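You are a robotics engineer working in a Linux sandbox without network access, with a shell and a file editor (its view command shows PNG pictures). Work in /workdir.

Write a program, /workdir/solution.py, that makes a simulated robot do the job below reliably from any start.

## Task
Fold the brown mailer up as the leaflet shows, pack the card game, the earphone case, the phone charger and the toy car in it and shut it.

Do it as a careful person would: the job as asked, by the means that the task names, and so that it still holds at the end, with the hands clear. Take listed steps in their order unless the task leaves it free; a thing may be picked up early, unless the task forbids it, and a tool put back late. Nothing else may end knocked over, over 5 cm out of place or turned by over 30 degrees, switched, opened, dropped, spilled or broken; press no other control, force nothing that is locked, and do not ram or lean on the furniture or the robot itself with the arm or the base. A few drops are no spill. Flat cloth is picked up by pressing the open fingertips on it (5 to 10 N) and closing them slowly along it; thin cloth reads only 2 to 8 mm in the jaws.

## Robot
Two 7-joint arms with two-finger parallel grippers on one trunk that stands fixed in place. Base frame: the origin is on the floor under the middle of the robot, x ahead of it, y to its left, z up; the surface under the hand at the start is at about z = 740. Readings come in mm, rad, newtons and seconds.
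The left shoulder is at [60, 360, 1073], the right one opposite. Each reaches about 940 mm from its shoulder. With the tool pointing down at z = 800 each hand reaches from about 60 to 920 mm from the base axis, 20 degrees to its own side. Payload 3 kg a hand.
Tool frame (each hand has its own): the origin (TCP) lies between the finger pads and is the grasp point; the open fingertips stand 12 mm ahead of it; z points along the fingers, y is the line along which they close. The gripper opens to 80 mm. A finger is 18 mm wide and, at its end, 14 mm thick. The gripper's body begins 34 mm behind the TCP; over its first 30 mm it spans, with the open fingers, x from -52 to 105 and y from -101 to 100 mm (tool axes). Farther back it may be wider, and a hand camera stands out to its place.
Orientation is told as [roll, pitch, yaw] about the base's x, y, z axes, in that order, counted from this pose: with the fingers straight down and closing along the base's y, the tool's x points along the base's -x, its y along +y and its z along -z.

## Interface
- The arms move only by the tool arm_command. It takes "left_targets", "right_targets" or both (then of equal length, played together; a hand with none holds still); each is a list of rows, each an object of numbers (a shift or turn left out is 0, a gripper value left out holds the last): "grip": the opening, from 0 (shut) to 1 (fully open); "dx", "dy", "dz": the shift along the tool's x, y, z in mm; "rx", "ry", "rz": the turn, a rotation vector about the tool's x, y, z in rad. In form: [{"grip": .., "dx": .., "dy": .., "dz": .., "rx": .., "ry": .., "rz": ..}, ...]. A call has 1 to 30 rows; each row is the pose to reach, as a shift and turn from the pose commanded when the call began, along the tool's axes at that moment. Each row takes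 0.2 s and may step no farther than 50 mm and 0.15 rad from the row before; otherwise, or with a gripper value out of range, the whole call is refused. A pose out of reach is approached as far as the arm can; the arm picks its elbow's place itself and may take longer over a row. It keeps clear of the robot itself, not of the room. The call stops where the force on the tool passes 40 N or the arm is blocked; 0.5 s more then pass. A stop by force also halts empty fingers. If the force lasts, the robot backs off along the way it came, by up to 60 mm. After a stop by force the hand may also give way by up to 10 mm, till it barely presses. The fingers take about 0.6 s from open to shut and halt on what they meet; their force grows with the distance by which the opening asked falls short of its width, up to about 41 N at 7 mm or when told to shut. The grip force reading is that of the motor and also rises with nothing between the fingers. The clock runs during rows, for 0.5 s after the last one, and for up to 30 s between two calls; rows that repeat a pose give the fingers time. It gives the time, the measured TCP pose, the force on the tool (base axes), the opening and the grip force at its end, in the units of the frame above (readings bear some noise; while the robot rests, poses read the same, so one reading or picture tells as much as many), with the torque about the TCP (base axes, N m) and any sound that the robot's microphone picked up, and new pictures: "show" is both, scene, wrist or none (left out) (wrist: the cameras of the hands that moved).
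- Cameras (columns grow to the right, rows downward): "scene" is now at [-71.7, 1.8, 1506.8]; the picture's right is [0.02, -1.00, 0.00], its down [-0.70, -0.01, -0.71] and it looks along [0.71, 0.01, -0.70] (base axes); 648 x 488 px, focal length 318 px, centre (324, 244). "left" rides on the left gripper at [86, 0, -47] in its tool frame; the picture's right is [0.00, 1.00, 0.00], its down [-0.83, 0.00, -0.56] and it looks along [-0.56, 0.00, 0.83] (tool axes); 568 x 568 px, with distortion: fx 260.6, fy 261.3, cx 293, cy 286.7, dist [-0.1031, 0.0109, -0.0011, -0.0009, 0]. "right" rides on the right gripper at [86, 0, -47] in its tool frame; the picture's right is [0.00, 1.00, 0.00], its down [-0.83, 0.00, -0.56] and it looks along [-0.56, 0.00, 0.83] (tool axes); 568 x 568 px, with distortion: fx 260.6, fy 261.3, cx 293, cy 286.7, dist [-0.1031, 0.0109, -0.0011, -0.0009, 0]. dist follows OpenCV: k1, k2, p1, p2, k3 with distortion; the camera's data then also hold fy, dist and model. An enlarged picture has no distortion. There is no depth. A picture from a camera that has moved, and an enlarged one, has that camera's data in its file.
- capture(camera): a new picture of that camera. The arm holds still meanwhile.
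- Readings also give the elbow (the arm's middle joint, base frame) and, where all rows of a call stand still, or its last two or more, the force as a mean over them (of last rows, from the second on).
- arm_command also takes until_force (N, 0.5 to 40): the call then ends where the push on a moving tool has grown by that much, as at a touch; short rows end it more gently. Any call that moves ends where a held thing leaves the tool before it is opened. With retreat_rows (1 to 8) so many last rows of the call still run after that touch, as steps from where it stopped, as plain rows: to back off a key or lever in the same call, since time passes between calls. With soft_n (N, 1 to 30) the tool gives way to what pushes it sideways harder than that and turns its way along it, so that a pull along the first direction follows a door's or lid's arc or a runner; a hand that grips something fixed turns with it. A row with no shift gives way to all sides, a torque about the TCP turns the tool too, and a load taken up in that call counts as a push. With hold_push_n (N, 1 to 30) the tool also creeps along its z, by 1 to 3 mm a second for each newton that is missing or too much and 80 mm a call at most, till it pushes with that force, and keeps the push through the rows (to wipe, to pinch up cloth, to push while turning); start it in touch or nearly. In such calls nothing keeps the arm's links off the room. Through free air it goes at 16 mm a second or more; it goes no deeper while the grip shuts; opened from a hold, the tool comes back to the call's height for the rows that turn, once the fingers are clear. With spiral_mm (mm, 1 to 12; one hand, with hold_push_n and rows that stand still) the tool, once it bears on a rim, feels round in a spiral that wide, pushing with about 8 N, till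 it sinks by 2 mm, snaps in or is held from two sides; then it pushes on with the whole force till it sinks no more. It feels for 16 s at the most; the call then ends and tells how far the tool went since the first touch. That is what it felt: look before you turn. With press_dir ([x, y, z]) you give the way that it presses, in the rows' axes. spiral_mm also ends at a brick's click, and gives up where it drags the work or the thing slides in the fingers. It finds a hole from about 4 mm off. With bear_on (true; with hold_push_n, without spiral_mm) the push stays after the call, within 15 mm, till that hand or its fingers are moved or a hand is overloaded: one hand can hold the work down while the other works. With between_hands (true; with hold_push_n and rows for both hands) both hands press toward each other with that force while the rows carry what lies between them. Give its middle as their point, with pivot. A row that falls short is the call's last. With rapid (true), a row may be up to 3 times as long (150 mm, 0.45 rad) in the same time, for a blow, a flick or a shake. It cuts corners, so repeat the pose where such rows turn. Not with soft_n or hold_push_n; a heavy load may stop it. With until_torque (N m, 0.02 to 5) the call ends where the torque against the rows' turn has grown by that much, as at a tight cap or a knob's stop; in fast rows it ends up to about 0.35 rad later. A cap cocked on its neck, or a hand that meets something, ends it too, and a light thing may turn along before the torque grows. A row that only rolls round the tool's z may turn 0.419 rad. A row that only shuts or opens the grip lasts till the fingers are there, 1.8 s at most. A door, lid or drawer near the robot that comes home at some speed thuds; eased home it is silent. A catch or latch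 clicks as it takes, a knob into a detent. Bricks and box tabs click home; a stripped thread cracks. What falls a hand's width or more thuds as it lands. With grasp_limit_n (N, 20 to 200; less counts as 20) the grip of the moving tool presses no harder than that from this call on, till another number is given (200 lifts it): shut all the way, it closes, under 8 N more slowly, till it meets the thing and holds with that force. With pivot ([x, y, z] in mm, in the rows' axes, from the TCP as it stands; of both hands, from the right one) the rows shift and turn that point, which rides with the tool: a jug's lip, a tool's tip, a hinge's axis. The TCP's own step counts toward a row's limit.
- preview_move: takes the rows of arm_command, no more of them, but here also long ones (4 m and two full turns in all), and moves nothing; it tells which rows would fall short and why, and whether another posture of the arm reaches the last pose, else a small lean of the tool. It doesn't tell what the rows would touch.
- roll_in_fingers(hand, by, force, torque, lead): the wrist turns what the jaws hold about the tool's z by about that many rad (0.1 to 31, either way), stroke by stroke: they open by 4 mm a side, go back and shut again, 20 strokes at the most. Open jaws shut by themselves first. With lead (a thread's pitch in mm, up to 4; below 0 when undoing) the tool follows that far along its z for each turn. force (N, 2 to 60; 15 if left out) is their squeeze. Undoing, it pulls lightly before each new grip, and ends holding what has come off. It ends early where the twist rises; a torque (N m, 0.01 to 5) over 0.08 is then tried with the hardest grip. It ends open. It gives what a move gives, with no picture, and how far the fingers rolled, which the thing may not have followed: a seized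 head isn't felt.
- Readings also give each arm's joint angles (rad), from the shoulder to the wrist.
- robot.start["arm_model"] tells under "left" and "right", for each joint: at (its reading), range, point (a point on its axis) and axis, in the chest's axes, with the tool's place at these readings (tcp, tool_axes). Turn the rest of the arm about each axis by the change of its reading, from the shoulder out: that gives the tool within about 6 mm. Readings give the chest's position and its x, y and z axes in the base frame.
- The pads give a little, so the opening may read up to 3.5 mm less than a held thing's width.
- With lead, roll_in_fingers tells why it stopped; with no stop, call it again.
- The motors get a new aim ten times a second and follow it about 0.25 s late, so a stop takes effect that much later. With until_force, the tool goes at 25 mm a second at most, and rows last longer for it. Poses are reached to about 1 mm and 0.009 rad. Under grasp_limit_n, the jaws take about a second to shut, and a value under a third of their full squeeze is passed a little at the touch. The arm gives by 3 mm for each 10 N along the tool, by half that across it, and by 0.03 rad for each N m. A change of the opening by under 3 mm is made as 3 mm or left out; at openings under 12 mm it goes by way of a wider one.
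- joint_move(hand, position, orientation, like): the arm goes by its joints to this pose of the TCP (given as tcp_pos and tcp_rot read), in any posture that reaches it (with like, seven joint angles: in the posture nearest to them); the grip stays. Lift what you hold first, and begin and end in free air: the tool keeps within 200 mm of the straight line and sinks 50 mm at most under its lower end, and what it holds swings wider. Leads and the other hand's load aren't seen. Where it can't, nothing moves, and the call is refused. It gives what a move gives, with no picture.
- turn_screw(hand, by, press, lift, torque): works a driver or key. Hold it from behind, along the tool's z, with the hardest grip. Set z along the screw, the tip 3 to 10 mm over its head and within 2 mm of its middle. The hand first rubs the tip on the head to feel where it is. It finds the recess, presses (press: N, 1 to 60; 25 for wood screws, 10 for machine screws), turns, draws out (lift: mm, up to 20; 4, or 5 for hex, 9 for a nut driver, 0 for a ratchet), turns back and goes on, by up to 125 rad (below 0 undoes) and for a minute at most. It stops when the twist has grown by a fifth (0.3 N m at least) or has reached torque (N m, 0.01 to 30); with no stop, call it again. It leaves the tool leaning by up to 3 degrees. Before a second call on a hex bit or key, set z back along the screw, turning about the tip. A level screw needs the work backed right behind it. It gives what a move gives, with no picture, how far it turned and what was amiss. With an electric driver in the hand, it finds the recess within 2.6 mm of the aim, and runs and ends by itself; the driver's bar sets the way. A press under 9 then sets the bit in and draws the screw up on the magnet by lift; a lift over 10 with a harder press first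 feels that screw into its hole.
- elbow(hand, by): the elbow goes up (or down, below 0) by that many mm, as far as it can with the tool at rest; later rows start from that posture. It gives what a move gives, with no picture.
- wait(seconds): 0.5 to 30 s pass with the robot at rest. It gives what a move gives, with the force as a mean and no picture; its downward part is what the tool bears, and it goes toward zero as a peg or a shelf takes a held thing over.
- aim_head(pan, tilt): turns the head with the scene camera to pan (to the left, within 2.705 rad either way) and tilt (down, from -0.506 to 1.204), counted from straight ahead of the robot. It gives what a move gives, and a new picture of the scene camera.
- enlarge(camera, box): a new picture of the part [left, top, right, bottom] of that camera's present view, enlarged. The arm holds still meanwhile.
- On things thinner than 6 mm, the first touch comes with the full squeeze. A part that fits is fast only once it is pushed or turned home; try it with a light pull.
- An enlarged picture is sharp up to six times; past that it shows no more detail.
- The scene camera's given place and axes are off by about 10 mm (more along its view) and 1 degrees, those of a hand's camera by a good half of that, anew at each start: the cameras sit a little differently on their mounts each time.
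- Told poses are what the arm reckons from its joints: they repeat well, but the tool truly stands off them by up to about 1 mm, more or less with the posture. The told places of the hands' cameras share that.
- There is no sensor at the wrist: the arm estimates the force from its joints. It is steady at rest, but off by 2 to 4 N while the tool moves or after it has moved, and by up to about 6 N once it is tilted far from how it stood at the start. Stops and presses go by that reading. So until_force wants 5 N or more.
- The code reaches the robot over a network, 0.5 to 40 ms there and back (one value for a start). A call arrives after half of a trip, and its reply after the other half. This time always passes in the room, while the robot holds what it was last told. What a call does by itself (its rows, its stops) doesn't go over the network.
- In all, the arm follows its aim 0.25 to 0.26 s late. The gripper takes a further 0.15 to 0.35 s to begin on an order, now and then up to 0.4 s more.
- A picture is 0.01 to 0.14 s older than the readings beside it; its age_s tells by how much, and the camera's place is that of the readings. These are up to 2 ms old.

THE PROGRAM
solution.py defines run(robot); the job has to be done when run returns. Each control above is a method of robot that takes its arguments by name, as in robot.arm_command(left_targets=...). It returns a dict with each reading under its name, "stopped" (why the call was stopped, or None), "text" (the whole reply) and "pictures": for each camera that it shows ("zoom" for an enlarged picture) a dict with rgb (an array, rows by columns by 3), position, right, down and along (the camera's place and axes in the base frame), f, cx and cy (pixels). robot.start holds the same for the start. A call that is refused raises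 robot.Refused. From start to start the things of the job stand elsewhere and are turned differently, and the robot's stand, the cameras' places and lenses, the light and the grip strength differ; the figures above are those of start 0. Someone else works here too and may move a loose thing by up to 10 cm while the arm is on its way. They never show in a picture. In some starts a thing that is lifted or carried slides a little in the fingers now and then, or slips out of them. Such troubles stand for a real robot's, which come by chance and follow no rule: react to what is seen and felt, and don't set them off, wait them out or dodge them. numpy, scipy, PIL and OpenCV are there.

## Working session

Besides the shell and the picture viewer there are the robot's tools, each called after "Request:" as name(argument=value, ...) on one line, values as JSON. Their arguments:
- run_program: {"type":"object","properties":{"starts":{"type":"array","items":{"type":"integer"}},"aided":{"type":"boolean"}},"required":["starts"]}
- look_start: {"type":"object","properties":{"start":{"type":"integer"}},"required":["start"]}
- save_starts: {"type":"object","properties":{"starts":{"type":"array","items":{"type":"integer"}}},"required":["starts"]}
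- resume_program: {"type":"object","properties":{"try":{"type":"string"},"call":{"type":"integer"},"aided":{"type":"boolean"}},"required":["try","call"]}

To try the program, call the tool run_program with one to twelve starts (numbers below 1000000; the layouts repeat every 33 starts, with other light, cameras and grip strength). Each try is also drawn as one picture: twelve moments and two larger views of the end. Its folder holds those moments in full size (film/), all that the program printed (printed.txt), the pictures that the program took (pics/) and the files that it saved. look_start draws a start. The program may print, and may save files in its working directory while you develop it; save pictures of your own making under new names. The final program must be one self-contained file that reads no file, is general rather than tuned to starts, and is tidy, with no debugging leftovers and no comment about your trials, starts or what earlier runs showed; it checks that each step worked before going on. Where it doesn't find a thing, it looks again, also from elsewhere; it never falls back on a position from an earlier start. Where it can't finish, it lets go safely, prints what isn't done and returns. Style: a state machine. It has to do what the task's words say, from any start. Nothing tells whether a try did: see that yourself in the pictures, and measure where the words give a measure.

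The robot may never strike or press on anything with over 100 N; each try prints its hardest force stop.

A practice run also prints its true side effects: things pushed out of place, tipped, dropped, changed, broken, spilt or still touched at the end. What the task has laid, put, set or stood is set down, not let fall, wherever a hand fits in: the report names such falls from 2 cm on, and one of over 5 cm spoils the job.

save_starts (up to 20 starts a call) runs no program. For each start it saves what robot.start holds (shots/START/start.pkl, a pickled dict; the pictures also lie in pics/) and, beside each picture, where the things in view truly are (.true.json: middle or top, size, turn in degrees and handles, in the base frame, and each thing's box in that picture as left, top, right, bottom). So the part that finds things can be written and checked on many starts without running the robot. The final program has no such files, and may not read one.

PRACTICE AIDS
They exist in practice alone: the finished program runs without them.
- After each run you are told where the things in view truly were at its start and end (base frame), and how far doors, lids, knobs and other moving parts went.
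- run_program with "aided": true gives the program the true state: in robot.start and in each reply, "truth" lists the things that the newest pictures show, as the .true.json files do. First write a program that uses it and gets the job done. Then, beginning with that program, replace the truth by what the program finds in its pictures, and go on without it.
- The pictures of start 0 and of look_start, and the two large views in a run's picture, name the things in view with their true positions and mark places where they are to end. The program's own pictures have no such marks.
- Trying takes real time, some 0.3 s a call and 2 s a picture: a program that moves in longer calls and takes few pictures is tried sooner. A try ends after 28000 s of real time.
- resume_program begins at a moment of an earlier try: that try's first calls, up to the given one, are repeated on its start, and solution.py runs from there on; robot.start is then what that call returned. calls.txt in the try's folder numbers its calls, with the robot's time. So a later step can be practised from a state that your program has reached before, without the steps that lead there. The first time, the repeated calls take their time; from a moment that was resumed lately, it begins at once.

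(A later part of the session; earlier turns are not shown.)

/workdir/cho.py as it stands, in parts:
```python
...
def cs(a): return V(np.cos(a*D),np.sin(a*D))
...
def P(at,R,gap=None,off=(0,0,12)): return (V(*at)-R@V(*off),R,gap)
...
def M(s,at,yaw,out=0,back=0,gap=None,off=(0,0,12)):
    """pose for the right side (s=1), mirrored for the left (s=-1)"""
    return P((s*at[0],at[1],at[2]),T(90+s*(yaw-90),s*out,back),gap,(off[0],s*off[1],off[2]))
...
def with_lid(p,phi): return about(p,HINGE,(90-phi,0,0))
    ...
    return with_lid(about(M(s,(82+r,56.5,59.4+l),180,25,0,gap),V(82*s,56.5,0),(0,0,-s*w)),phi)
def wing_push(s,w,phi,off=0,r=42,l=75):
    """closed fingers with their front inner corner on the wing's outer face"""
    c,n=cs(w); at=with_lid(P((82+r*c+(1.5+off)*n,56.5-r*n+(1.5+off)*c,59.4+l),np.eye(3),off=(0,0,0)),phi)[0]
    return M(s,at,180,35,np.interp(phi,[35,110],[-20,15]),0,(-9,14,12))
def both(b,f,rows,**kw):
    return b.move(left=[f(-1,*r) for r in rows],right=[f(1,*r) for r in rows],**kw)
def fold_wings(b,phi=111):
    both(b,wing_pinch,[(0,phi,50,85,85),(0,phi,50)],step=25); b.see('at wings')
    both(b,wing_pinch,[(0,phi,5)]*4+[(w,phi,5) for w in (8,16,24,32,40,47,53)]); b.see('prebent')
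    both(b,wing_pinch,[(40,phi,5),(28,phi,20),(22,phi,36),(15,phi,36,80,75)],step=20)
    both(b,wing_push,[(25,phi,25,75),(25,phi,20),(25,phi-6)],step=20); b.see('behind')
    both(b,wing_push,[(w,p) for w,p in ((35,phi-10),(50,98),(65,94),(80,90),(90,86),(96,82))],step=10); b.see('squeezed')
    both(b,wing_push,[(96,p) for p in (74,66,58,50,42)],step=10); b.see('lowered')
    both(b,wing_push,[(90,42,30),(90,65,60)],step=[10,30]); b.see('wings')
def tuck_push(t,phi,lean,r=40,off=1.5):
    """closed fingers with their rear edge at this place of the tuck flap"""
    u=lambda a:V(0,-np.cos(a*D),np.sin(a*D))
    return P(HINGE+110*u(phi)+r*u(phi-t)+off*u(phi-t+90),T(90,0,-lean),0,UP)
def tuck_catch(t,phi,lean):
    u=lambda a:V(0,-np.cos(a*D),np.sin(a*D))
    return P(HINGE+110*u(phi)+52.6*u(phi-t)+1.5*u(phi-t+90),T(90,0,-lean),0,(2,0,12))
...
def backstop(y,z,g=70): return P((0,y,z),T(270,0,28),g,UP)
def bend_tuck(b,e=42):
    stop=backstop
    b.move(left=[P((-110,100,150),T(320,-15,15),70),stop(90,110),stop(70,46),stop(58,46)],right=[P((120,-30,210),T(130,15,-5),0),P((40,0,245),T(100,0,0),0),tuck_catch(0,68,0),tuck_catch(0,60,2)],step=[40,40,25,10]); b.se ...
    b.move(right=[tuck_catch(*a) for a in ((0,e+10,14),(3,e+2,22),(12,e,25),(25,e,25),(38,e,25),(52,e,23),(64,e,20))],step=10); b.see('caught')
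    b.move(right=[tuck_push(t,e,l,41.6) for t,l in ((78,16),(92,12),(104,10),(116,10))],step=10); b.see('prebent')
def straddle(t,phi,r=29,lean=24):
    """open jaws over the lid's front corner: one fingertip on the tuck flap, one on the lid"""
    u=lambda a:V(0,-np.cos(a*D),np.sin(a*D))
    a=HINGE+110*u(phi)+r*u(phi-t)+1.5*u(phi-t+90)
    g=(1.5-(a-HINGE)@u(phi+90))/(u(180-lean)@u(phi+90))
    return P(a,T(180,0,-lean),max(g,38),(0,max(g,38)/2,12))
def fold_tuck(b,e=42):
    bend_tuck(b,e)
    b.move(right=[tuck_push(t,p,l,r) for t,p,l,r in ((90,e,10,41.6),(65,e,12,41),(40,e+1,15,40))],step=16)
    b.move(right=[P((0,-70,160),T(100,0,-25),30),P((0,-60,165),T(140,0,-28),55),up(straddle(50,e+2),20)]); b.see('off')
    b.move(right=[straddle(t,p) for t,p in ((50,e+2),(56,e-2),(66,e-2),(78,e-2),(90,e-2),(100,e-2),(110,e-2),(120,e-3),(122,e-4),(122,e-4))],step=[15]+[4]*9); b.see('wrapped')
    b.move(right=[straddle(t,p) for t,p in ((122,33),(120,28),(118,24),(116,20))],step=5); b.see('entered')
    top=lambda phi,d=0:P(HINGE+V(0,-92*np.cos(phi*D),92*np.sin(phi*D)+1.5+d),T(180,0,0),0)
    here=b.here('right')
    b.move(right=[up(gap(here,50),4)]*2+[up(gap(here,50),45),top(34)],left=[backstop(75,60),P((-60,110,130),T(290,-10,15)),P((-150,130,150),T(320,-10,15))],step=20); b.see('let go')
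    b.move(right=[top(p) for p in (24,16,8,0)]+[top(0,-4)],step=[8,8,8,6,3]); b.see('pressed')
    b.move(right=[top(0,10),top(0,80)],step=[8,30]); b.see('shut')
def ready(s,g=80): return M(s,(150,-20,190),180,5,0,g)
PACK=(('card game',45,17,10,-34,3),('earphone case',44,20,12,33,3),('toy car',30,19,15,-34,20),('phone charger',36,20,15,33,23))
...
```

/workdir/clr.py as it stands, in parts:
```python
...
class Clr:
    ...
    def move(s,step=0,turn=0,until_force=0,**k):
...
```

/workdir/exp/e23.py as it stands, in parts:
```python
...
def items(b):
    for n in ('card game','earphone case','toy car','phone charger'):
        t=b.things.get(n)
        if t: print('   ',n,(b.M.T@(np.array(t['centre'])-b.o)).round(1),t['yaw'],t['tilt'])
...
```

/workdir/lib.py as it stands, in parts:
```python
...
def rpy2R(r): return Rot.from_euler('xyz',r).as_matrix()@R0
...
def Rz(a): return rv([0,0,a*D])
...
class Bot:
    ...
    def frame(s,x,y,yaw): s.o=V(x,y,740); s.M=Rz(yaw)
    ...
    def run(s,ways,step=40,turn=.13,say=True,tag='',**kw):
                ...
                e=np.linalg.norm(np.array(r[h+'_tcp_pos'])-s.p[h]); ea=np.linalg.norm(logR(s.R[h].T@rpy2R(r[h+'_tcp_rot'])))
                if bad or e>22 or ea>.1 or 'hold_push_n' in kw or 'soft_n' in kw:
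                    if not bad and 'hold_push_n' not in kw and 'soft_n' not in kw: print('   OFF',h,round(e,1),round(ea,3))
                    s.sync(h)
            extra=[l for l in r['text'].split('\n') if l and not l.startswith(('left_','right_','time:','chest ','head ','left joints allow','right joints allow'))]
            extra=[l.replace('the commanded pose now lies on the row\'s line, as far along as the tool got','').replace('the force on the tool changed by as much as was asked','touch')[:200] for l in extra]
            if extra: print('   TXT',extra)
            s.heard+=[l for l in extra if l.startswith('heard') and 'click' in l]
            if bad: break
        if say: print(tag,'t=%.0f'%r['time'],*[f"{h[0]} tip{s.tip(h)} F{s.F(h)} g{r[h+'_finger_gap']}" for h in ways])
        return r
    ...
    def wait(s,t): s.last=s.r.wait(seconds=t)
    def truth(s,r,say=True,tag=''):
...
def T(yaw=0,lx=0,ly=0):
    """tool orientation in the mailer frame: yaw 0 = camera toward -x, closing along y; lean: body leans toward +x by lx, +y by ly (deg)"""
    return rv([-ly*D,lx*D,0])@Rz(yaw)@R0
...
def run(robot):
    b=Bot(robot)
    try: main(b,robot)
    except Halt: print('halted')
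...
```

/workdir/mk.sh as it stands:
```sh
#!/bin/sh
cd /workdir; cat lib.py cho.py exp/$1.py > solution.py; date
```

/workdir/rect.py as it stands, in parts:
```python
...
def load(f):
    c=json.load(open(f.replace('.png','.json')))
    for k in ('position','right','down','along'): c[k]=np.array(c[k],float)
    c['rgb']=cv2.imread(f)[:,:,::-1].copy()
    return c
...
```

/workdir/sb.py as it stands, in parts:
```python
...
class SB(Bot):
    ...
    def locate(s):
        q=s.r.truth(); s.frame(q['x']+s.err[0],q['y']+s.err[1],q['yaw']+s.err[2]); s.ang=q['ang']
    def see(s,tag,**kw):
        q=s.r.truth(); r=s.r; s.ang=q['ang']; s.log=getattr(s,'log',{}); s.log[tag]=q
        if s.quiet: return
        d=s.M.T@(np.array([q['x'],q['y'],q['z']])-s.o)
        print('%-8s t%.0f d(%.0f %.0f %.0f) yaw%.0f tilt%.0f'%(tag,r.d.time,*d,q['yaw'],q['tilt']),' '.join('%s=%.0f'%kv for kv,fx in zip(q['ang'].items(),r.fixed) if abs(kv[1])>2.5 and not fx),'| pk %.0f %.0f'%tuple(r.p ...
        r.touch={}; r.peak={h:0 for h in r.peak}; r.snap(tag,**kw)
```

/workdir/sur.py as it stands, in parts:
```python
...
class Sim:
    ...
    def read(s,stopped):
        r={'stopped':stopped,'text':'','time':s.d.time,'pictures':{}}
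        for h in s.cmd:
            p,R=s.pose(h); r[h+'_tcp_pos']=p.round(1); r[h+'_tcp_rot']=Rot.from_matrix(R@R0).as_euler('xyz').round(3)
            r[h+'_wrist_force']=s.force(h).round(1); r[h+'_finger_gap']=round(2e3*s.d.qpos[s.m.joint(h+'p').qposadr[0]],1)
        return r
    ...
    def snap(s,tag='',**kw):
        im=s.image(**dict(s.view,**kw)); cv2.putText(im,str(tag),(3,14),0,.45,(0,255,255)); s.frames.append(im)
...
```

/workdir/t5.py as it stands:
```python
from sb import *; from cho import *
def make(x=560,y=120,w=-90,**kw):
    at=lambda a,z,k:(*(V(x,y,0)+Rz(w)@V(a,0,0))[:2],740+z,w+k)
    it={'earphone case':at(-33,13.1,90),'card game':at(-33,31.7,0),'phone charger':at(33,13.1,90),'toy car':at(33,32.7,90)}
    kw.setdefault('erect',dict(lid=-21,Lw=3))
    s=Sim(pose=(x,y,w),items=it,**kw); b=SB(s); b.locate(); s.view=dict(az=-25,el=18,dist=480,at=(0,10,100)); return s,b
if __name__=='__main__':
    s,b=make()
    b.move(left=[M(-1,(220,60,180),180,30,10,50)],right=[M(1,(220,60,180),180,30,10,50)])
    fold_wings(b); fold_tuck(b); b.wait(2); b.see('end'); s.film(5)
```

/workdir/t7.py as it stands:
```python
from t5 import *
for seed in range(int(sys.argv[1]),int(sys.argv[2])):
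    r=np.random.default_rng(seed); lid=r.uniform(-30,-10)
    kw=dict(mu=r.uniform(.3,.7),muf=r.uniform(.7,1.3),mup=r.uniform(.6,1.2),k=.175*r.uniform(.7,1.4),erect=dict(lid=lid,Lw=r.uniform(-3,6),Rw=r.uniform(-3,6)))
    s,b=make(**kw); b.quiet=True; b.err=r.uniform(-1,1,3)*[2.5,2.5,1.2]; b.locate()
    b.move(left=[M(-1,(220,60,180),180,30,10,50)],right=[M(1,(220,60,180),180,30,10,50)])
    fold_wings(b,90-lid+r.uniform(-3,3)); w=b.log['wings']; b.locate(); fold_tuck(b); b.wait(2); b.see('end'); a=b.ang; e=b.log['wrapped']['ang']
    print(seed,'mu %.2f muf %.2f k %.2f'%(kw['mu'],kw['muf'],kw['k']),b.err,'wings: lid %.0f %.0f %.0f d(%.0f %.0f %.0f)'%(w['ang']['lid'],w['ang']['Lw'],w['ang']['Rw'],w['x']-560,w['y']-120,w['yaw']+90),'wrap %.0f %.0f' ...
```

View /workdir/pics/m.png

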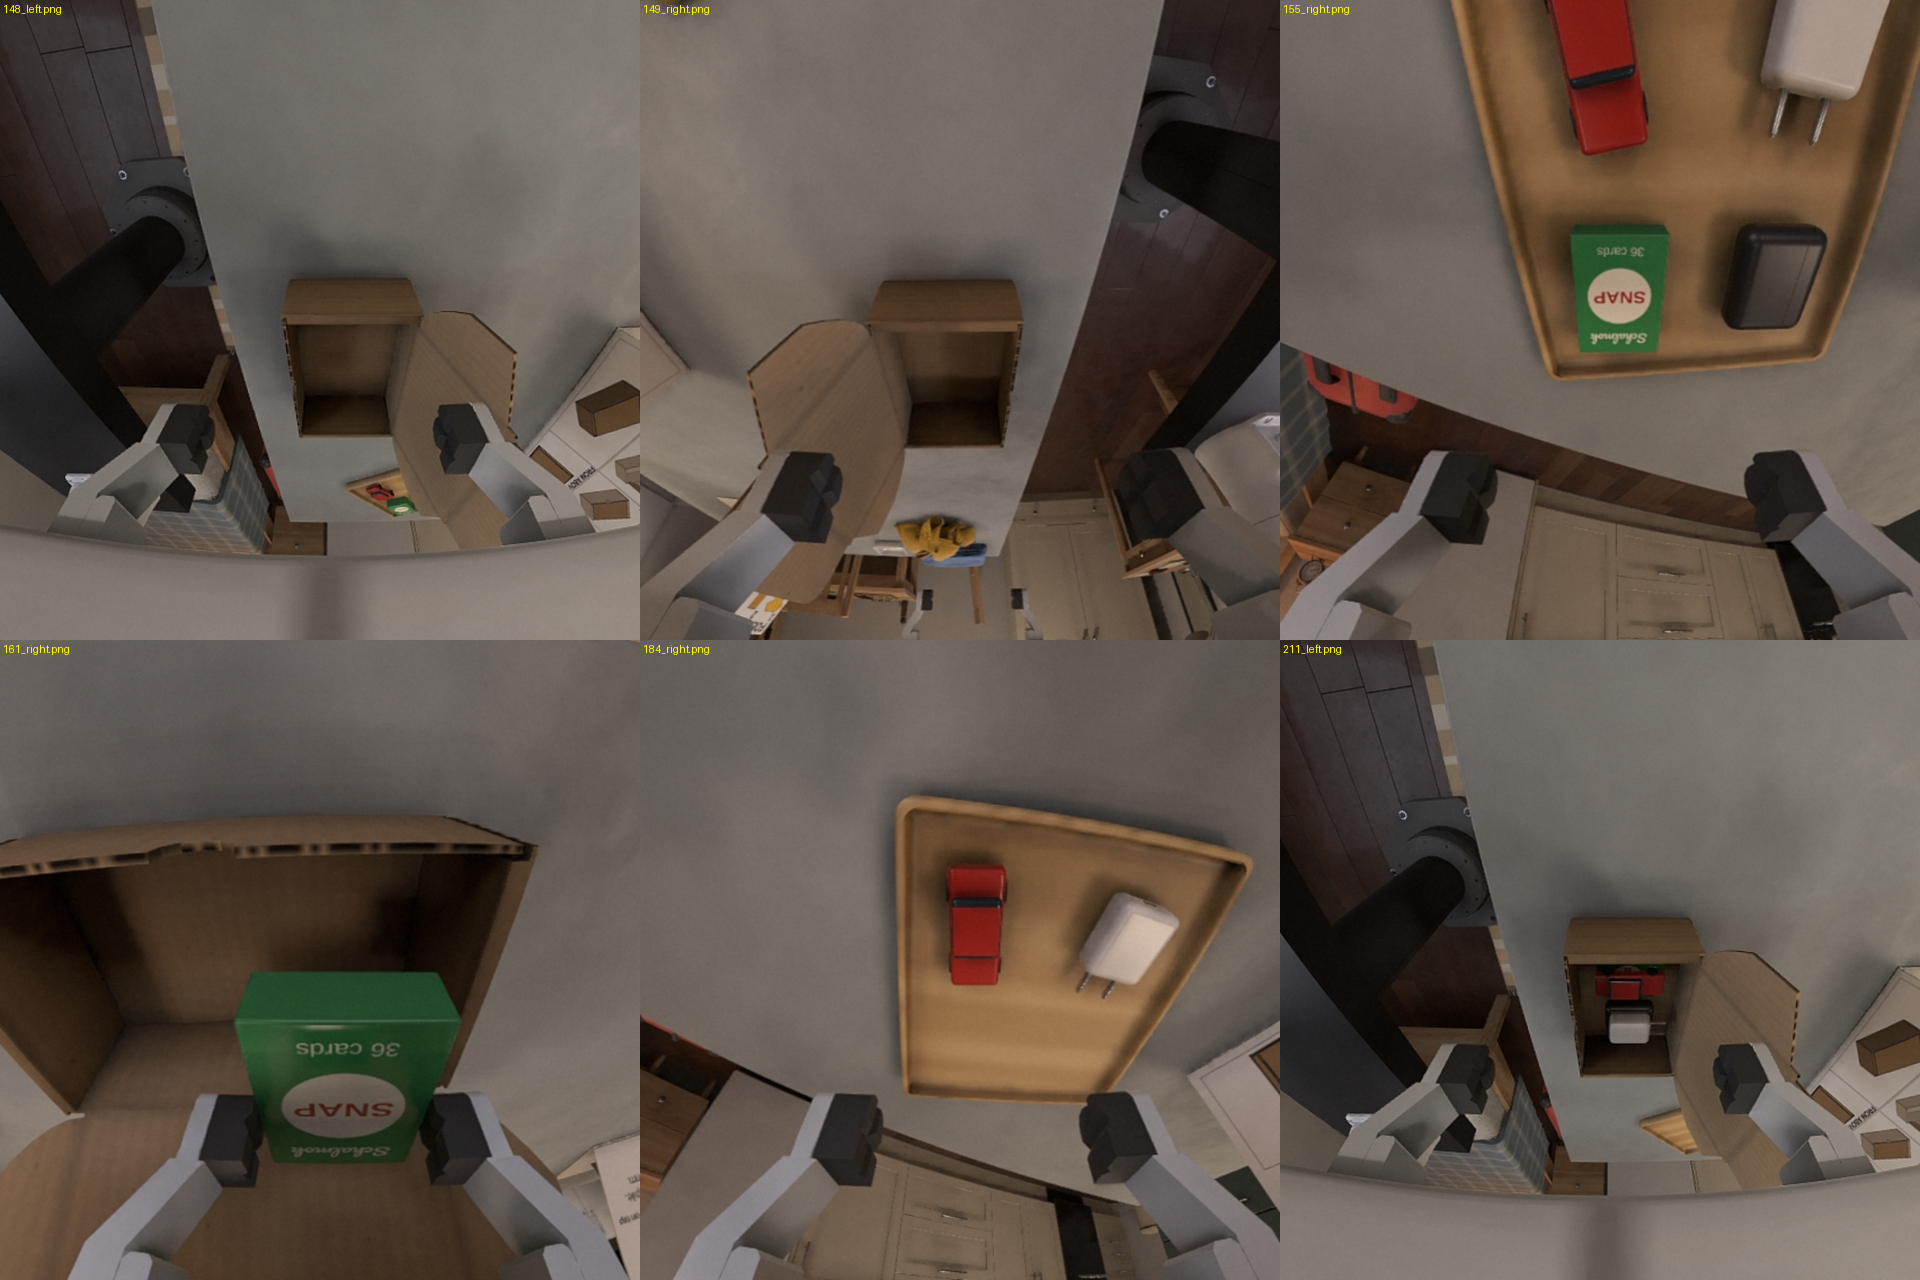

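```bash
cd /workdir && cat > /tmp/a.py <<'EOF'
import pickle,json,numpy as np,sys
sys.path.insert(0,'/workdir')
from lib import *
for k in range(20):
    s=pickle.load(open(f'shots/{k}/start.pkl','rb')); out=[]
    for h in ('left','right'):
        c=s['pictures'][h]; R=rpy2R(s[h+'_tcp_rot']); p=R.T@(np.array(c['position'])-s[h+'_tcp_pos']); a=R.T@c['along']; r=R.T@c['right']
        out.append('%s pitch %.0f side %.1f roll %.1f f %.0f %s'%(p.round(),np.degrees(np.arctan2(-a[0],a[2])),np.degrees(a[1]),np.degrees(r[0]),c['f'],c['rgb'].shape[:2]))
    c=s['pictures']['scene']; print(k,*out,np.round(c['position']),round(c['f']),c['rgb'].shape[:2],s['left_tcp_pos'],s['right_tcp_pos'])
print(s.keys(),c.keys(),s['pictures']['left'].keys(), s['chest position'])
for k in range(20):
    th={}
    for cam in ('left','right','scene'):
        for t in json.load(open(f'/workdir/shots/{k}/pics/000_{cam}.true.json'))['things']: th[t['name']]=t
    tr=[t for n,t in th.items() if 'tray' in n]
    if not tr: continue
    tr=tr[0]; M=Rz(tr['yaw'])
    print(k,tr['name'],tr['size'],*['%s%s %.0f'%(n[:4],(M.T@(np.array(th[n]['centre'])-tr['centre']))[:2].round(),(th[n]['yaw']-tr['yaw']+180)%360-180) for n in ('card game','earphone case','phone charger','toy car')])
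EOF
python /tmp/a.py
```

```text
0 [ 86.  -1. -47.] pitch 34 side 0.0 roll 0.0 f 261 (568, 568) [ 88.  -0. -47.] pitch 34 side -0.0 roll -0.0 f 261 (568, 568) [ -72.    2. 1507.] 318 (488, 648) [582.5, 272.5, 1072.3] [635.9, -208.0, 1007.5]
1 [ 85.  -1. -47.] pitch 34 side 0.1 roll 0.0 f 261 (568, 568) [ 88.  -0. -47.] pitch 34 side 0.0 roll 0.0 f 261 (568, 568) [ -74.    2. 1503.] 242 (488, 648) [518.8, 191.1, 1078.6] [561.4, -280.7, 1034.4]
2 [ 85.  -0. -47.] pitch 34 side 0.0 roll -0.0 f 261 (568, 568) [ 88.  -0. -47.] pitch 34 side 0.0 roll -0.0 f 261 (568, 568) [ -74.   -7. 1504.] 310 (488, 648) [584.6, 194.0, 1062.5] [438.1, -300.8, 1063.0]
3 [ 85.  -0. -47.] pitch 34 side 0.0 roll 0.1 f 261 (568, 568) [ 88.  -0. -47.] pitch 34 side 0.0 roll 0.1 f 261 (568, 568) [ -76.   -8. 1501.] 324 (488, 648) [603.3, 115.3, 1058.2] [514.5, -393.1, 1035.2]
4 [ 85.  -1. -47.] pitch 34 side -0.1 roll -0.0 f 261 (568, 568) [ 88.  -0. -47.] pitch 34 side -0.0 roll -0.0 f 261 (568, 568) [ -72.    6. 1507.] 259 (488, 648) [471.7, 228.2, 1049.2] [514.5, -278.8, 1054.1]
5 [ 85.  -1. -46.] pitch 34 side -0.0 roll -0.0 f 261 (568, 568) [ 88.  -0. -47.] pitch 34 side -0.1 roll 0.0 f 261 (568, 568) [ -75.    8. 1502.] 253 (488, 648) [508.3, 298.2, 1071.4] [619.1, -280.2, 986.4]
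6 [ 86.  -1. -47.] pitch 34 side 0.1 roll 0.1 f 261 (568, 568) [ 88.  -0. -47.] pitch 34 side 0.1 roll 0.1 f 261 (568, 568) [ -73.   -8. 1506.] 307 (488, 648) [605.9, 144.5, 1043.2] [536.4, -424.9, 1065.6]
7 [ 86.  -1. -47.] pitch 34 side 0.0 roll 0.1 f 261 (568, 568) [ 88.  -0. -47.] pitch 34 side 0.1 roll 0.1 f 261 (568, 568) [ -83.   38. 1502.] 248 (488, 648) [497.5, 295.8, 976.8] [643.5, -161.9, 1032.9]
8 [ 85.  -0. -47.] pitch 34 side 0.0 roll 0.0 f 261 (568, 568) [ 88.  -0. -47.] pitch 34 side -0.0 roll 0.1 f 261 (568, 568) [ -75.    8. 1503.] 257 (488, 648) [564.1, 252.4, 1019.3] [547.5, -216.7, 974.8]
9 [ 85.  -1. -47.] pitch 34 side -0.0 roll 0.0 f 261 (568, 568) [ 88.  -0. -47.] pitch 34 side 0.1 roll 0.1 f 261 (568, 568) [ -74.   12. 1505.] 246 (488, 648) [532.7, 317.5, 1082.8] [496.1, -199.8, 991.2]
10 [ 85.  -0. -47.] pitch 34 side 0.0 roll 0.1 f 261 (568, 568) [ 88.  -0. -47.] pitch 34 side 0.0 roll 0.1 f 261 (568, 568) [ -75.   17. 1504.] 322 (488, 648) [532.7, 287.3, 1050.4] [593.6, -155.7, 1008.4]
11 [ 85.  -1. -47.] pitch 34 side 0.1 roll 0.0 f 261 (568, 568) [ 88.  -0. -47.] pitch 34 side 0.1 roll 0.1 f 261 (568, 568) [ -74.    5. 1504.] 266 (488, 648) [546.8, 136.5, 1031.4] [508.1, -232.2, 1043.5]
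12 [ 85.  -0. -47.] pitch 34 side 0.0 roll -0.1 f 261 (568, 568) [ 88.  -0. -47.] pitch 34 side 0.1 roll 0.0 f 261 (568, 568) [ -76.   12. 1501.] 248 (488, 648) [562.9, 227.0, 989.4] [484.9, -200.2, 1021.8]
13 [ 85.  -1. -47.] pitch 34 side 0.0 roll 0.0 f 261 (568, 568) [ 88.  -0. -47.] pitch 34 side 0.0 roll 0.1 f 261 (568, 568) [ -74.    7. 1503.] 336 (488, 648) [550.8, 241.5, 1006.9] [631.3, -199.1, 1037.1]
14 [ 86.  -1. -47.] pitch 34 side 0.1 roll 0.0 f 261 (568, 568) [ 89.  -0. -47.] pitch 34 side 0.0 roll -0.1 f 261 (568, 568) [ -77.   -2. 1499.] 242 (488, 648) [635.6, 235.5, 1043.3] [620.6, -248.7, 990.9]
15 [ 85.  -1. -47.] pitch 34 side 0.1 roll 0.1 f 261 (568, 568) [ 88.  -0. -47.] pitch 34 side 0.1 roll 0.1 f 261 (568, 568) [ -76.    5. 1501.] 296 (488, 648) [648.5, 233.4, 1051.5] [524.8, -238.1, 1021.2]
16 [ 85.  -0. -47.] pitch 34 side 0.1 roll -0.1 f 261 (568, 568) [ 88.  -0. -47.] pitch 34 side 0.1 roll -0.1 f 261 (568, 568) [ -77.   23. 1504.] 333 (488, 648) [462.3, 392.2, 1021.6] [483.8, -37.3, 1014.5]
17 [ 85.  -1. -47.] pitch 34 side -0.0 roll -0.1 f 261 (568, 568) [ 88.  -1. -47.] pitch 34 side -0.0 roll -0.1 f 261 (568, 568) [ -73.    1. 1504.] 297 (488, 648) [529.4, 205.2, 1054.7] [494.6, -176.7, 1044.3]
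18 [ 85.  -1. -47.] pitch 34 side -0.1 roll -0.0 f 261 (568, 568) [ 88.  -0. -47.] pitch 34 side -0.1 roll -0.1 f 261 (568, 568) [ -72.    4. 1507.] 335 (488, 648) [540.2, 254.8, 1039.1] [518.7, -243.7, 1070.2]
19 [ 85.  -1. -47.] pitch 34 side -0.0 roll 0.0 f 261 (568, 568) [ 88.  -0. -47.] pitch 34 side -0.0 roll -0.0 f 261 (568, 568) [ -76.    5. 1500.] 261 (488, 648) [615.3, 140.6, 1051.8] [456.5, -245.9, 1032.9]
dict_keys(['stopped', 'text', 'time', 'left_tcp_pos', 'left_tcp_rot', 'left_wrist_force', 'left_torque', 'left_finger_gap', 'left_grasp_force', 'left_joint angles', 'left_elbow', 'right_tcp_pos', 'right_tcp_rot', 'right_wrist_force', 'right_torque', 'right_finger_gap', 'right_grasp_force', 'right_joint angles', 'right_elbow', 'chest position', 'chest axes', 'head pan, tilt', 'pictures', 'arm_model']) dict_keys(['position', 'right', 'down', 'along', 'f', 'cx', 'cy', 'age_s', 'rgb']) dict_keys(['position', 'right', 'down', 'along', 'f', 'cx', 'cy', 'fy', 'dist', 'model', 'age_s', 'rgb']) [-0.0, -0.1, 1073.1]
0 lost property tray [180.0, 225.0, 16.0] card[40. 52.] -5 earp[-40.  50.] 86 phon[-44. -46.] 80 toy [ 39. -50.] 96
1 lost property tray [180.0, 225.0, 16.0] card[40. 52.] -5 earp[-39.  50.] 86 phon[-43. -46.] 80 toy [ 40. -50.] 96
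4 lost property tray [180.0, 225.0, 16.0] card[40. 52.] -5 earp[-40.  50.] 86 phon[-43. -46.] 80 toy [ 40. -50.] 96
5 lost property tray [180.0, 225.0, 16.0] card[39. 53.] -5 earp[-41.  50.] 86 phon[-43. -46.] 80 toy [ 41. -49.] 96
7 lost property tray [180.0, 225.0, 16.0] card[41. 51.] -5 earp[-39.  50.] 86 phon[-44. -46.] 80 toy [ 40. -51.] 96
8 lost property tray [180.0, 225.0, 16.0] card[41. 52.] -5 earp[-40.  50.] 86 phon[-44. -46.] 80 toy [ 40. -50.] 96
9 lost property tray [180.0, 225.0, 16.0] card[41. 51.] -5 earp[-39.  50.] 86 phon[-44. -46.] 80 toy [ 39. -50.] 96
10 lost property tray [180.0, 225.0, 16.0] card[41. 52.] -5 earp[-40.  50.] 86 phon[-43. -45.] 80 toy [ 41. -49.] 96
13 lost property tray [180.0, 225.0, 16.0] card[40. 52.] -5 earp[-40.  50.] 86 phon[-43. -46.] 80 toy [ 40. -50.] 96
14 lost property tray [180.0, 225.0, 16.0] card[39. 52.] -5 earp[-40.  50.] 86 phon[-44. -47.] 80 toy [ 40. -50.] 96
15 lost property tray [180.0, 225.0, 16.0] card[40. 53.] -5 earp[-39.  50.] 86 phon[-43. -46.] 80 toy [ 40. -50.] 96
16 lost property tray [180.0, 225.0, 16.0] card[40. 52.] -5 earp[-40.  50.] 86 phon[-44. -46.] 80 toy [ 39. -50.] 96
19 lost property tray [180.0, 225.0, 16.0] card[39. 53.] -5 earp[-41.  50.] 86 phon[-44. -46.] 80 toy [ 40. -50.] 96
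```

```bash
cd /workdir && python - <<'EOF'
s=open('cho.py').read()
a=s.index("def wing_push"); b=s.index("def both")
s=s[:a]+'''def wing_push(s,w,phi,off=0,l=76):
    """closed fingers across the wing's free edge"""
    c,n=cs(w); at=with_lid(P((82+49*c+1.5*n+off,56.5-49*n+1.5*c,59.4+l),np.eye(3),off=(0,0,0)),phi)[0]
    return M(s,at,180,35,np.interp(phi,[35,110],[-20,15]),0,(-9,0,12))
'''+s[b:]
a=s.index("def fold_wings"); b=s.index("def tuck_push")
s=s[:a]+'''def fold_wings(b,phi=111):
    both(b,wing_pinch,[(0,phi,50,85,85),(0,phi,50)],step=25); b.see('at wings')
    both(b,wing_pinch,[(0,phi,6)]*4+[(w,phi,6) for w in (7,14,21,28,35,42,49,55)]); b.see('prebent')
    both(b,wing_pinch,[(42,phi,6),(30,phi,20),(22,phi,36),(15,phi,36,80,75)],step=20)
    both(b,wing_push,[(20,phi,25),(20,phi,25),(20,phi,25),(20,phi,8)],step=20); b.see('behind')
    both(b,wing_push,[(w,phi-d) for w,d in ((22,0),(35,1),(48,2),(60,4),(72,6),(84,9),(94,12))],step=8); b.see('squeezed')
    both(b,wing_push,[(94,p,0,l) for p,l in ((90,70),(82,66),(74,64),(66,64),(58,64),(50,64),(42,64))],step=10); b.see('lowered')
    both(b,wing_push,[(90,42,25,64),(90,65,60)],step=[10,30]); b.see('wings')
'''+s[b:]
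open('cho.py','w').write(s)
EOF
python t5.py | head -8; (python t7.py 0 12 > /tmp/t7a.txt 2>&1 &) ; python t7.py 12 24 > /tmp/t7b.txt; sleep 5; cat /tmp/t7a.txt /tmp/t7b.txt
```

```text
at wings t5 d(-0 -0 1) yaw-90 tilt0 lid=-21 Lw=3 | pk 0 0
prebent  t8 d(-0 0 2) yaw-90 tilt0 lid=-17 Lw=46 Rw=46 | pk 4 4 L.box>tuck:0
behind   t12 d(-0 -0 1) yaw-90 tilt0 lid=-18 Lw=18 Rw=18 | pk 3 3 L.box>tuck:0 R.box>tuck:1
squeezed t15 d(-0 -0 1) yaw-90 tilt0 lid=-9 Lw=95 Rw=95 | pk 3 3
lowered  t19 d(-0 -0 1) yaw-90 tilt0 lid=34 Lw=92 Rw=92 | pk 14 14
wings    t20 d(-0 -0 1) yaw-90 tilt0 lid=11 Lw=46 Rw=46 | pk 22 22
stop     t25 d(-0 -0 1) yaw-90 tilt0 lid=11 Lw=46 Rw=46 | pk 0 0 L.box>lid:0
caught   t29 d(-0 -0 1) yaw-90 tilt0 lid=11 Lw=46 Rw=46 | pk 0 0 L.box>lid:0
0 mu 0.41 muf 0.72 k 0.22 [1.1 0.2 1. ] wings: lid -1 45 45 d(-3 0 1) wrap -2 -2 end -8 -2 45 45 stops 0 pk 21 22
1 mu 0.68 muf 0.79 k 0.16 [-0.5  0.2 -1.1] wings: lid 45 88 88 d(-1 -1 -2) wrap 50 116 end 91 89 88 88 stops 0 pk 20 24
   OFF right 3.8 0.115
   OFF right 6.6 0.115
2 mu 0.42 muf 1.19 k 0.20 [-2.2 -1.1  0.4] wings: lid 15 45 46 d(-3 -1 0) wrap -20 82 end 2 68 45 45 stops 0 pk 21 23
3 mu 0.39 muf 1.18 k 0.13 [-1.7  1.2 -0.9] wings: lid 33 87 87 d(-2 1 -2) wrap 49 117 end 91 88 88 88 stops 0 pk 23 21
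4 mu 0.50 muf 1.29 k 0.20 [-1.6  1.9  0.1] wings: lid 41 88 88 d(-3 2 -0) wrap 49 115 end 91 89 88 88 stops 0 pk 25 23
5 mu 0.62 muf 1.01 k 0.13 [-2.3 -2.3  1.2] wings: lid 42 88 88 d(-2 -2 2) wrap 48 117 end 91 89 88 88 stops 0 pk 21 24
   OFF right 4.8 0.143
   OFF right 5.1 0.117
6 mu 0.44 muf 0.92 k 0.24 [-0.9  0.9 -0.9] wings: lid 15 45 45 d(-6 2 -2) wrap -13 79 end 4 86 45 44 stops 0 pk 23 24
7 mu 0.66 muf 1.17 k 0.16 [ 1.6  1.5 -0.1] wings: lid 41 88 88 d(0 0 -2) wrap 50 116 end 91 89 88 88 stops 0 pk 22 23
8 mu 0.69 muf 0.89 k 0.23 [-0.6 -2.  -0.1] wings: lid 43 88 88 d(-1 -1 2) wrap 50 114 end 90 90 88 88 stops 0 pk 22 21
   OFF right 3.9 0.117
   OFF right 6.9 0.116
9 mu 0.41 muf 1.06 k 0.21 [ 2.1 -2.4 -0.2] wings: lid 15 46 46 d(-9 -11 6) wrap -17 83 end 1 87 45 45 stops 0 pk 17 31
10 mu 0.38 muf 1.20 k 0.19 [ 1.7 -0.4  1.1] wings: lid 15 46 45 d(-1 -0 1) wrap -21 87 end -1 72 45 45 stops 0 pk 23 22
11 mu 0.50 muf 1.06 k 0.14 [-1.9  2.2  0.3] wings: lid 41 88 88 d(-2 3 -0) wrap 49 116 end 91 89 88 88 stops 0 pk 24 21
12 mu 0.68 muf 0.81 k 0.17 [-1.9  2.   0.9] wings: lid 36 87 87 d(-1 2 0) wrap 48 115 end 91 89 88 88 stops 0 pk 23 21
13 mu 0.64 muf 1.19 k 0.13 [-2.5  2.1  1.2] wings: lid 40 88 88 d(-2 2 0) wrap 47 116 end 91 89 88 88 stops 0 pk 24 22
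14 mu 0.44 muf 1.12 k 0.20 [ 1.1 -0.2  0.2] wings: lid 38 88 88 d(0 -0 1) wrap 51 114 end 91 89 88 88 stops 0 pk 21 22
15 mu 0.63 muf 0.91 k 0.19 [-0.8 -0.2  1.1] wings: lid 39 88 88 d(-1 -0 1) wrap 49 115 end 91 89 88 88 stops 0 pk 22 22
   OFF right 3.9 0.12
   OFF right 4.2 0.101
16 mu 0.47 muf 0.76 k 0.20 [ 1.8 -2.3  0.7] wings: lid 14 46 45 d(-3 -3 2) wrap -20 81 end 0 64 45 45 stops 0 pk 19 24
17 mu 0.36 muf 1.03 k 0.15 [ 0.6  1.2 -1.2] wings: lid 15 47 45 d(-4 2 -2) wrap -26 85 end -11 48 47 45 stops 0 pk 29 20
18 mu 0.59 muf 0.87 k 0.24 [ 0.4 -0.1 -0.9] wings: lid 40 88 88 d(-3 0 -1) wrap 51 114 end 90 89 88 88 stops 0 pk 22 21
19 mu 0.67 muf 0.86 k 0.16 [ 0.2 -0.9  1. ] wings: lid 40 88 88 d(-2 -1 2) wrap 48 116 end 91 89 88 88 stops 0 pk 22 23
   OFF right 3.4 0.101
   OFF right 5.9 0.102
20 mu 0.48 muf 0.77 k 0.17 [ 2.4  1.  -0.1] wings: lid 15 45 48 d(-1 1 -2) wrap -21 85 end -1 55 44 47 stops 0 pk 23 21
21 mu 0.54 muf 1.13 k 0.20 [-1.9  2.3  0.4] wings: lid 38 88 88 d(-3 3 -0) wrap 50 115 end 91 89 88 88 stops 0 pk 24 20
   OFF right 3.4 0.1
   OFF right 5.7 0.101
22 mu 0.38 muf 0.75 k 0.18 [ 1.7 -2.2  0.1] wings: lid 15 47 47 d(-3 -1 1) wrap -23 85 end -0 57 46 46 stops 0 pk 19 29
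   OFF right 4.2 0.135
   OFF right 4.5 0.114
23 mu 0.56 muf 0.78 k 0.20 [-1.4  1.1 -0.1] wings: lid 33 87 87 d(-3 2 -1) wrap -20 77 end 0 68 45 44 stops 0 pk 24 20
```

```bash
cd /workdir && python - <<'EOF'
s=open('cho.py').read()
a=s.index("def wing_push"); b=s.index("def both")
s=s[:a]+'''def wing_push(s,w,phi,off=0,r=49,l=72,at=0):
    """closed fingers on the wing: across its free edge, or with their front corner on its face"""
    c,n=cs(w); p=with_lid(P((82+r*c+1.5*n+off,56.5-r*n+1.5*c,59.4+l),np.eye(3),off=(0,0,0)),phi)[0]
    return M(s,p,180,35,np.interp(phi,[35,110],[-20,15]),0,(-9,at,12))
'''+s[b:]
a=s.index("    both(b,wing_push,[(w,phi-d)"); b=s.index("def tuck_push")
s=s[:a]+'''    both(b,wing_push,[(w,phi-d) for w,d in ((22,0),(35,1),(48,2),(60,3),(72,4),(88,5),(70,5),(50,5))]+[(42,phi-5,8)],step=9); b.see('bent')
    face=lambda s,w,p,l,off=0:wing_push(s,w,p,off,38,l,14)
    both(b,face,[(42,phi-5,82,8),(50,phi-7,82),(65,phi-10,82),(80,phi-14,82),(97,90,81)],step=8); b.see('squeezed')
    both(b,face,[(97,p,l) for p,l in ((82,79),(74,78),(66,78),(58,78),(50,78),(43,78),(37,78))],step=10); b.see('lowered')
    both(b,face,[(90,37,78,25),(90,65,78,60)],step=[10,30]); b.see('wings')
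'''+s[b:]
a=s.index("def bend_tuck"); b=s.index("def straddle")
s=s[:a]+'''def bend_tuck(b,now,e=42):
    stop=backstop; k=min(now,e)
    b.move(left=[P((-110,100,150),T(320,-15,15),70),stop(90,110),stop(70,46),stop(58,46)],right=[P((120,-30,210),T(130,15,-5),0),P((40,0,245),T(100,0,0),0),tuck_catch(0,now+18,0),tuck_catch(0,now+10,4)],step=[40,40,25,10]); b.see('stop')
    b.move(right=[tuck_catch(*a) for a in ((0,now+3,14),(3,k-2,22),(12,k-2,25),(25,(2*k+e)/3,25),(38,(k+2*e)/3,25),(52,e,23),(64,e,20))],step=10); b.see('caught')
    b.move(right=[tuck_push(t,e,l,41.6) for t,l in ((78,16),(92,12),(104,10),(116,10))],step=10); b.see('prebent')
'''+s[b:]
s=s.replace("def fold_tuck(b,e=42):\n    bend_tuck(b,e)","def fold_tuck(b,now=42,e=42):\n    bend_tuck(b,now,e)")
open('cho.py','w').write(s)
s=open('t7.py').read().replace("fold_tuck(b)","fold_tuck(b,90-b.ang['lid']+r.uniform(-2,2))"); open('t7.py','w').write(s)
s=open('t5.py').read().replace("fold_tuck(b)","fold_tuck(b,90-b.ang['lid'])"); open('t5.py','w').write(s)
EOF
python t5.py ; (python t7.py 0 12 > /tmp/t7a.txt 2>&1 &) ; python t7.py 12 24 > /tmp/t7b.txt; sleep 5; cat /tmp/t7a.txt /tmp/t7b.txt
```

```text
at wings t5 d(-0 -0 1) yaw-90 tilt0 lid=-21 Lw=3 | pk 0 0
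prebent  t8 d(-0 0 2) yaw-90 tilt0 lid=-17 Lw=46 Rw=46 | pk 4 4 L.box>tuck:0
behind   t12 d(-0 -0 1) yaw-90 tilt0 lid=-18 Lw=18 Rw=18 | pk 3 3 L.box>tuck:0 R.box>tuck:1
bent     t16 d(-0 -0 1) yaw-90 tilt0 lid=-18 Lw=39 Rw=39 | pk 4 4
squeezed t19 d(-0 -0 1) yaw-90 tilt0 lid=-9 Lw=99 Rw=99 | pk 7 7
lowered  t22 d(0 -0 1) yaw-90 tilt0 lid=41 Lw=94 Rw=94 | pk 8 8
wings    t24 d(0 -0 1) yaw-90 tilt0 lid=40 Lw=88 Rw=88 | pk 2 2
stop     t29 d(0 -0 1) yaw-90 tilt0 lid=33 Lw=87 Rw=87 | pk 0 0
caught   t32 d(0 1 1) yaw-90 tilt0 lid=53 tuck=53 Lw=88 Rw=88 | pk 4 10
prebent  t34 d(0 1 1) yaw-90 tilt0 lid=52 tuck=113 Lw=88 Rw=88 | pk 4 6
off      t39 d(0 1 1) yaw-90 tilt0 lid=49 tuck=56 Lw=88 Rw=88 | pk 3 4
wrapped  t43 d(0 1 1) yaw-90 tilt0 lid=49 tuck=116 Lw=88 Rw=88 | pk 1 6
entered  t45 d(0 1 1) yaw-90 tilt0 lid=68 tuck=111 Lw=88 Rw=88 | pk 2 10
let go   t49 d(0 2 1) yaw-90 tilt0 lid=68 tuck=103 Lw=88 Rw=88 | pk 2 4
pressed  t52 d(0 2 1) yaw-90 tilt0 lid=91 tuck=89 Lw=88 Rw=88 | pk 0 5
shut     t53 d(0 2 1) yaw-90 tilt0 lid=91 tuck=89 Lw=88 Rw=88 | pk 0 4
end      t55 d(0 2 1) yaw-90 tilt0 lid=91 tuck=89 Lw=88 Rw=88 | pk 0 0
0 mu 0.41 muf 0.72 k 0.22 [1.1 0.2 1. ] wings: lid 40 88 88 d(-2 0 1) wrap 71 12 end 87 7 88 88 stops 0 pk 16 15
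1 mu 0.68 muf 0.79 k 0.16 [-0.5  0.2 -1.1] wings: lid 50 88 88 d(-1 -1 -2) wrap 51 116 end 91 89 88 88 stops 0 pk 10 11
2 mu 0.42 muf 1.19 k 0.20 [-2.2 -1.1  0.4] wings: lid 45 88 88 d(-3 -1 1) wrap 49 115 end 91 89 88 88 stops 0 pk 15 14
3 mu 0.39 muf 1.18 k 0.13 [-1.7  1.2 -0.9] wings: lid 16 48 49 d(-1 2 -2) wrap -11 97 end -7 68 46 47 stops 0 pk 9 19
4 mu 0.50 muf 1.29 k 0.20 [-1.6  1.9  0.1] wings: lid 49 88 88 d(-2 2 -1) wrap 50 115 end 91 89 88 88 stops 0 pk 14 15
5 mu 0.62 muf 1.01 k 0.13 [-2.3 -2.3  1.2] wings: lid 40 88 88 d(-2 -2 2) wrap 50 117 end 91 89 88 88 stops 0 pk 6 9
6 mu 0.44 muf 0.92 k 0.24 [-0.9  0.9 -0.9] wings: lid 16 46 47 d(-5 0 -3) wrap -2 89 end 26 98 42 42 stops 2 pk 12 41
7 mu 0.66 muf 1.17 k 0.16 [ 1.6  1.5 -0.1] wings: lid 37 88 88 d(2 1 -1) wrap 51 116 end 91 89 88 88 stops 0 pk 6 12
8 mu 0.69 muf 0.89 k 0.23 [-0.6 -2.  -0.1] wings: lid 40 88 88 d(1 -2 1) wrap 52 114 end 90 89 88 88 stops 0 pk 8 12
9 mu 0.41 muf 1.06 k 0.21 [ 2.1 -2.4 -0.2] wings: lid -3 40 52 d(-0 -11 6) wrap -18 93 end -18 42 39 48 stops 0 pk 13 19
10 mu 0.38 muf 1.20 k 0.19 [ 1.7 -0.4  1.1] wings: lid 47 88 88 d(7 -0 1) wrap 72 10 end 86 4 88 88 stops 0 pk 15 16
11 mu 0.50 muf 1.06 k 0.14 [-1.9  2.2  0.3] wings: lid 41 88 88 d(-2 3 -0) wrap 47 116 end 91 89 88 88 stops 0 pk 7 9
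12 mu 0.68 muf 0.81 k 0.17 [-1.9  2.   0.9] wings: lid 36 87 87 d(-1 2 0) wrap 49 116 end 91 89 88 88 stops 0 pk 5 11
13 mu 0.64 muf 1.19 k 0.13 [-2.5  2.1  1.2] wings: lid 38 88 88 d(-2 2 0) wrap 49 117 end 91 89 88 88 stops 0 pk 6 9
14 mu 0.44 muf 1.12 k 0.20 [ 1.1 -0.2  0.2] wings: lid 50 88 88 d(4 -0 1) wrap 51 114 end 91 89 88 88 stops 0 pk 14 14
15 mu 0.63 muf 0.91 k 0.19 [-0.8 -0.2  1.1] wings: lid 48 88 88 d(-1 -0 1) wrap 50 115 end 91 89 88 88 stops 0 pk 13 12
16 mu 0.47 muf 0.76 k 0.20 [ 1.8 -2.3  0.7] wings: lid 13 46 48 d(-2 -4 3) wrap -5 92 end 5 81 43 43 stops 1 pk 14 40
17 mu 0.36 muf 1.03 k 0.15 [ 0.6  1.2 -1.2] wings: lid 15 49 49 d(-1 3 -3) wrap -9 96 end -6 69 47 47 stops 0 pk 8 20
18 mu 0.59 muf 0.87 k 0.24 [ 0.4 -0.1 -0.9] wings: lid 48 88 88 d(-3 0 -1) wrap 52 114 end 90 89 88 88 stops 0 pk 15 16
19 mu 0.67 muf 0.86 k 0.16 [ 0.2 -0.9  1. ] wings: lid 49 88 88 d(-1 -0 2) wrap 50 116 end 91 89 88 88 stops 0 pk 15 11
20 mu 0.48 muf 0.77 k 0.17 [ 2.4  1.  -0.1] wings: lid 53 88 88 d(4 1 -2) wrap 59 115 end 91 89 88 88 stops 0 pk 12 19
21 mu 0.54 muf 1.13 k 0.20 [-1.9  2.3  0.4] wings: lid 31 87 87 d(-3 3 -0) wrap -15 88 end -3 82 47 47 stops 0 pk 16 36
22 mu 0.38 muf 0.75 k 0.18 [ 1.7 -2.2  0.1] wings: lid 45 88 88 d(4 -1 2) wrap 49 115 end 91 89 88 88 stops 0 pk 18 12
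23 mu 0.56 muf 0.78 k 0.20 [-1.4  1.1 -0.1] wings: lid 39 88 88 d(-2 1 -1) wrap 49 115 end 91 89 88 88 stops 0 pk 8 12
```

```bash
cd /workdir && python - <<'EOF'
s=open('lib.py').read()
s=s.replace("""            if bad: break
""","""            if bad and 'left the tool' in r['stopped']+r['text']:
                import re
                row=k-m+int(re.search(r'stopped in row (\\d+)',r['text']).group(1)); i=int(np.searchsorted(np.cumsum(cnt),max(row-1,1)))
                return s.run({h:w[i:] for h,w in ways.items()},step=np.resize(step,len(cnt))[i:],turn=turn,say=say,**kw)
            if bad: break
""")
open('lib.py','w').write(s)
s=open('cho.py').read()
s=s.replace("""    both(b,face,[(97,p,l) for p,l in ((82,79),(74,78),(66,78),(58,78),(50,78),(43,78),(37,78))],step=10); b.see('lowered')
""","""    both(b,face,[(97,p,l) for p,l in ((82,79),(74,78),(66,78))],step=10); b.see('half')
    both(b,face,[(97,p,l) for p,l in ((58,78),(50,78),(43,78),(37,78))],step=10); b.see('lowered')
""")
s=s.replace("""((22,0),(35,1),(48,2),(60,3),(72,4),(88,5),(70,5),(50,5))]+[(42,phi-5,8)],step=9); b.see('bent')""","""((22,0),(35,1),(48,2),(60,3),(72,4),(88,5))],step=9); b.see('bent')
    both(b,wing_push,[(70,phi-5),(50,phi-5),(42,phi-5,8)],step=9); b.see('eased')""")
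open('cho.py','w').write(s)
EOF
cat > exp/e24.py <<'EOF'
def _snap(s,*hs):
    for h in hs:
        r=s.r.capture(camera=h); s.truth(r,tag='cam '+h)
Bot.snap=_snap
def main(b,robot):
    b.frame(563,119,-90)
    fold_wings(b,110); b.snap('left','right'); b.wait(3); b.locate()
    if min(b.ang['Lw'],b.ang['Rw'])<80: return
    fold_tuck(b,90-b.ang['lid'])
    b.move(left=[ready(-1)],right=[ready(1)]); b.snap('left','right'); b.wait(3); b.see('end')
EOF
./mk.sh e24
```

```text
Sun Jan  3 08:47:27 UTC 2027
```

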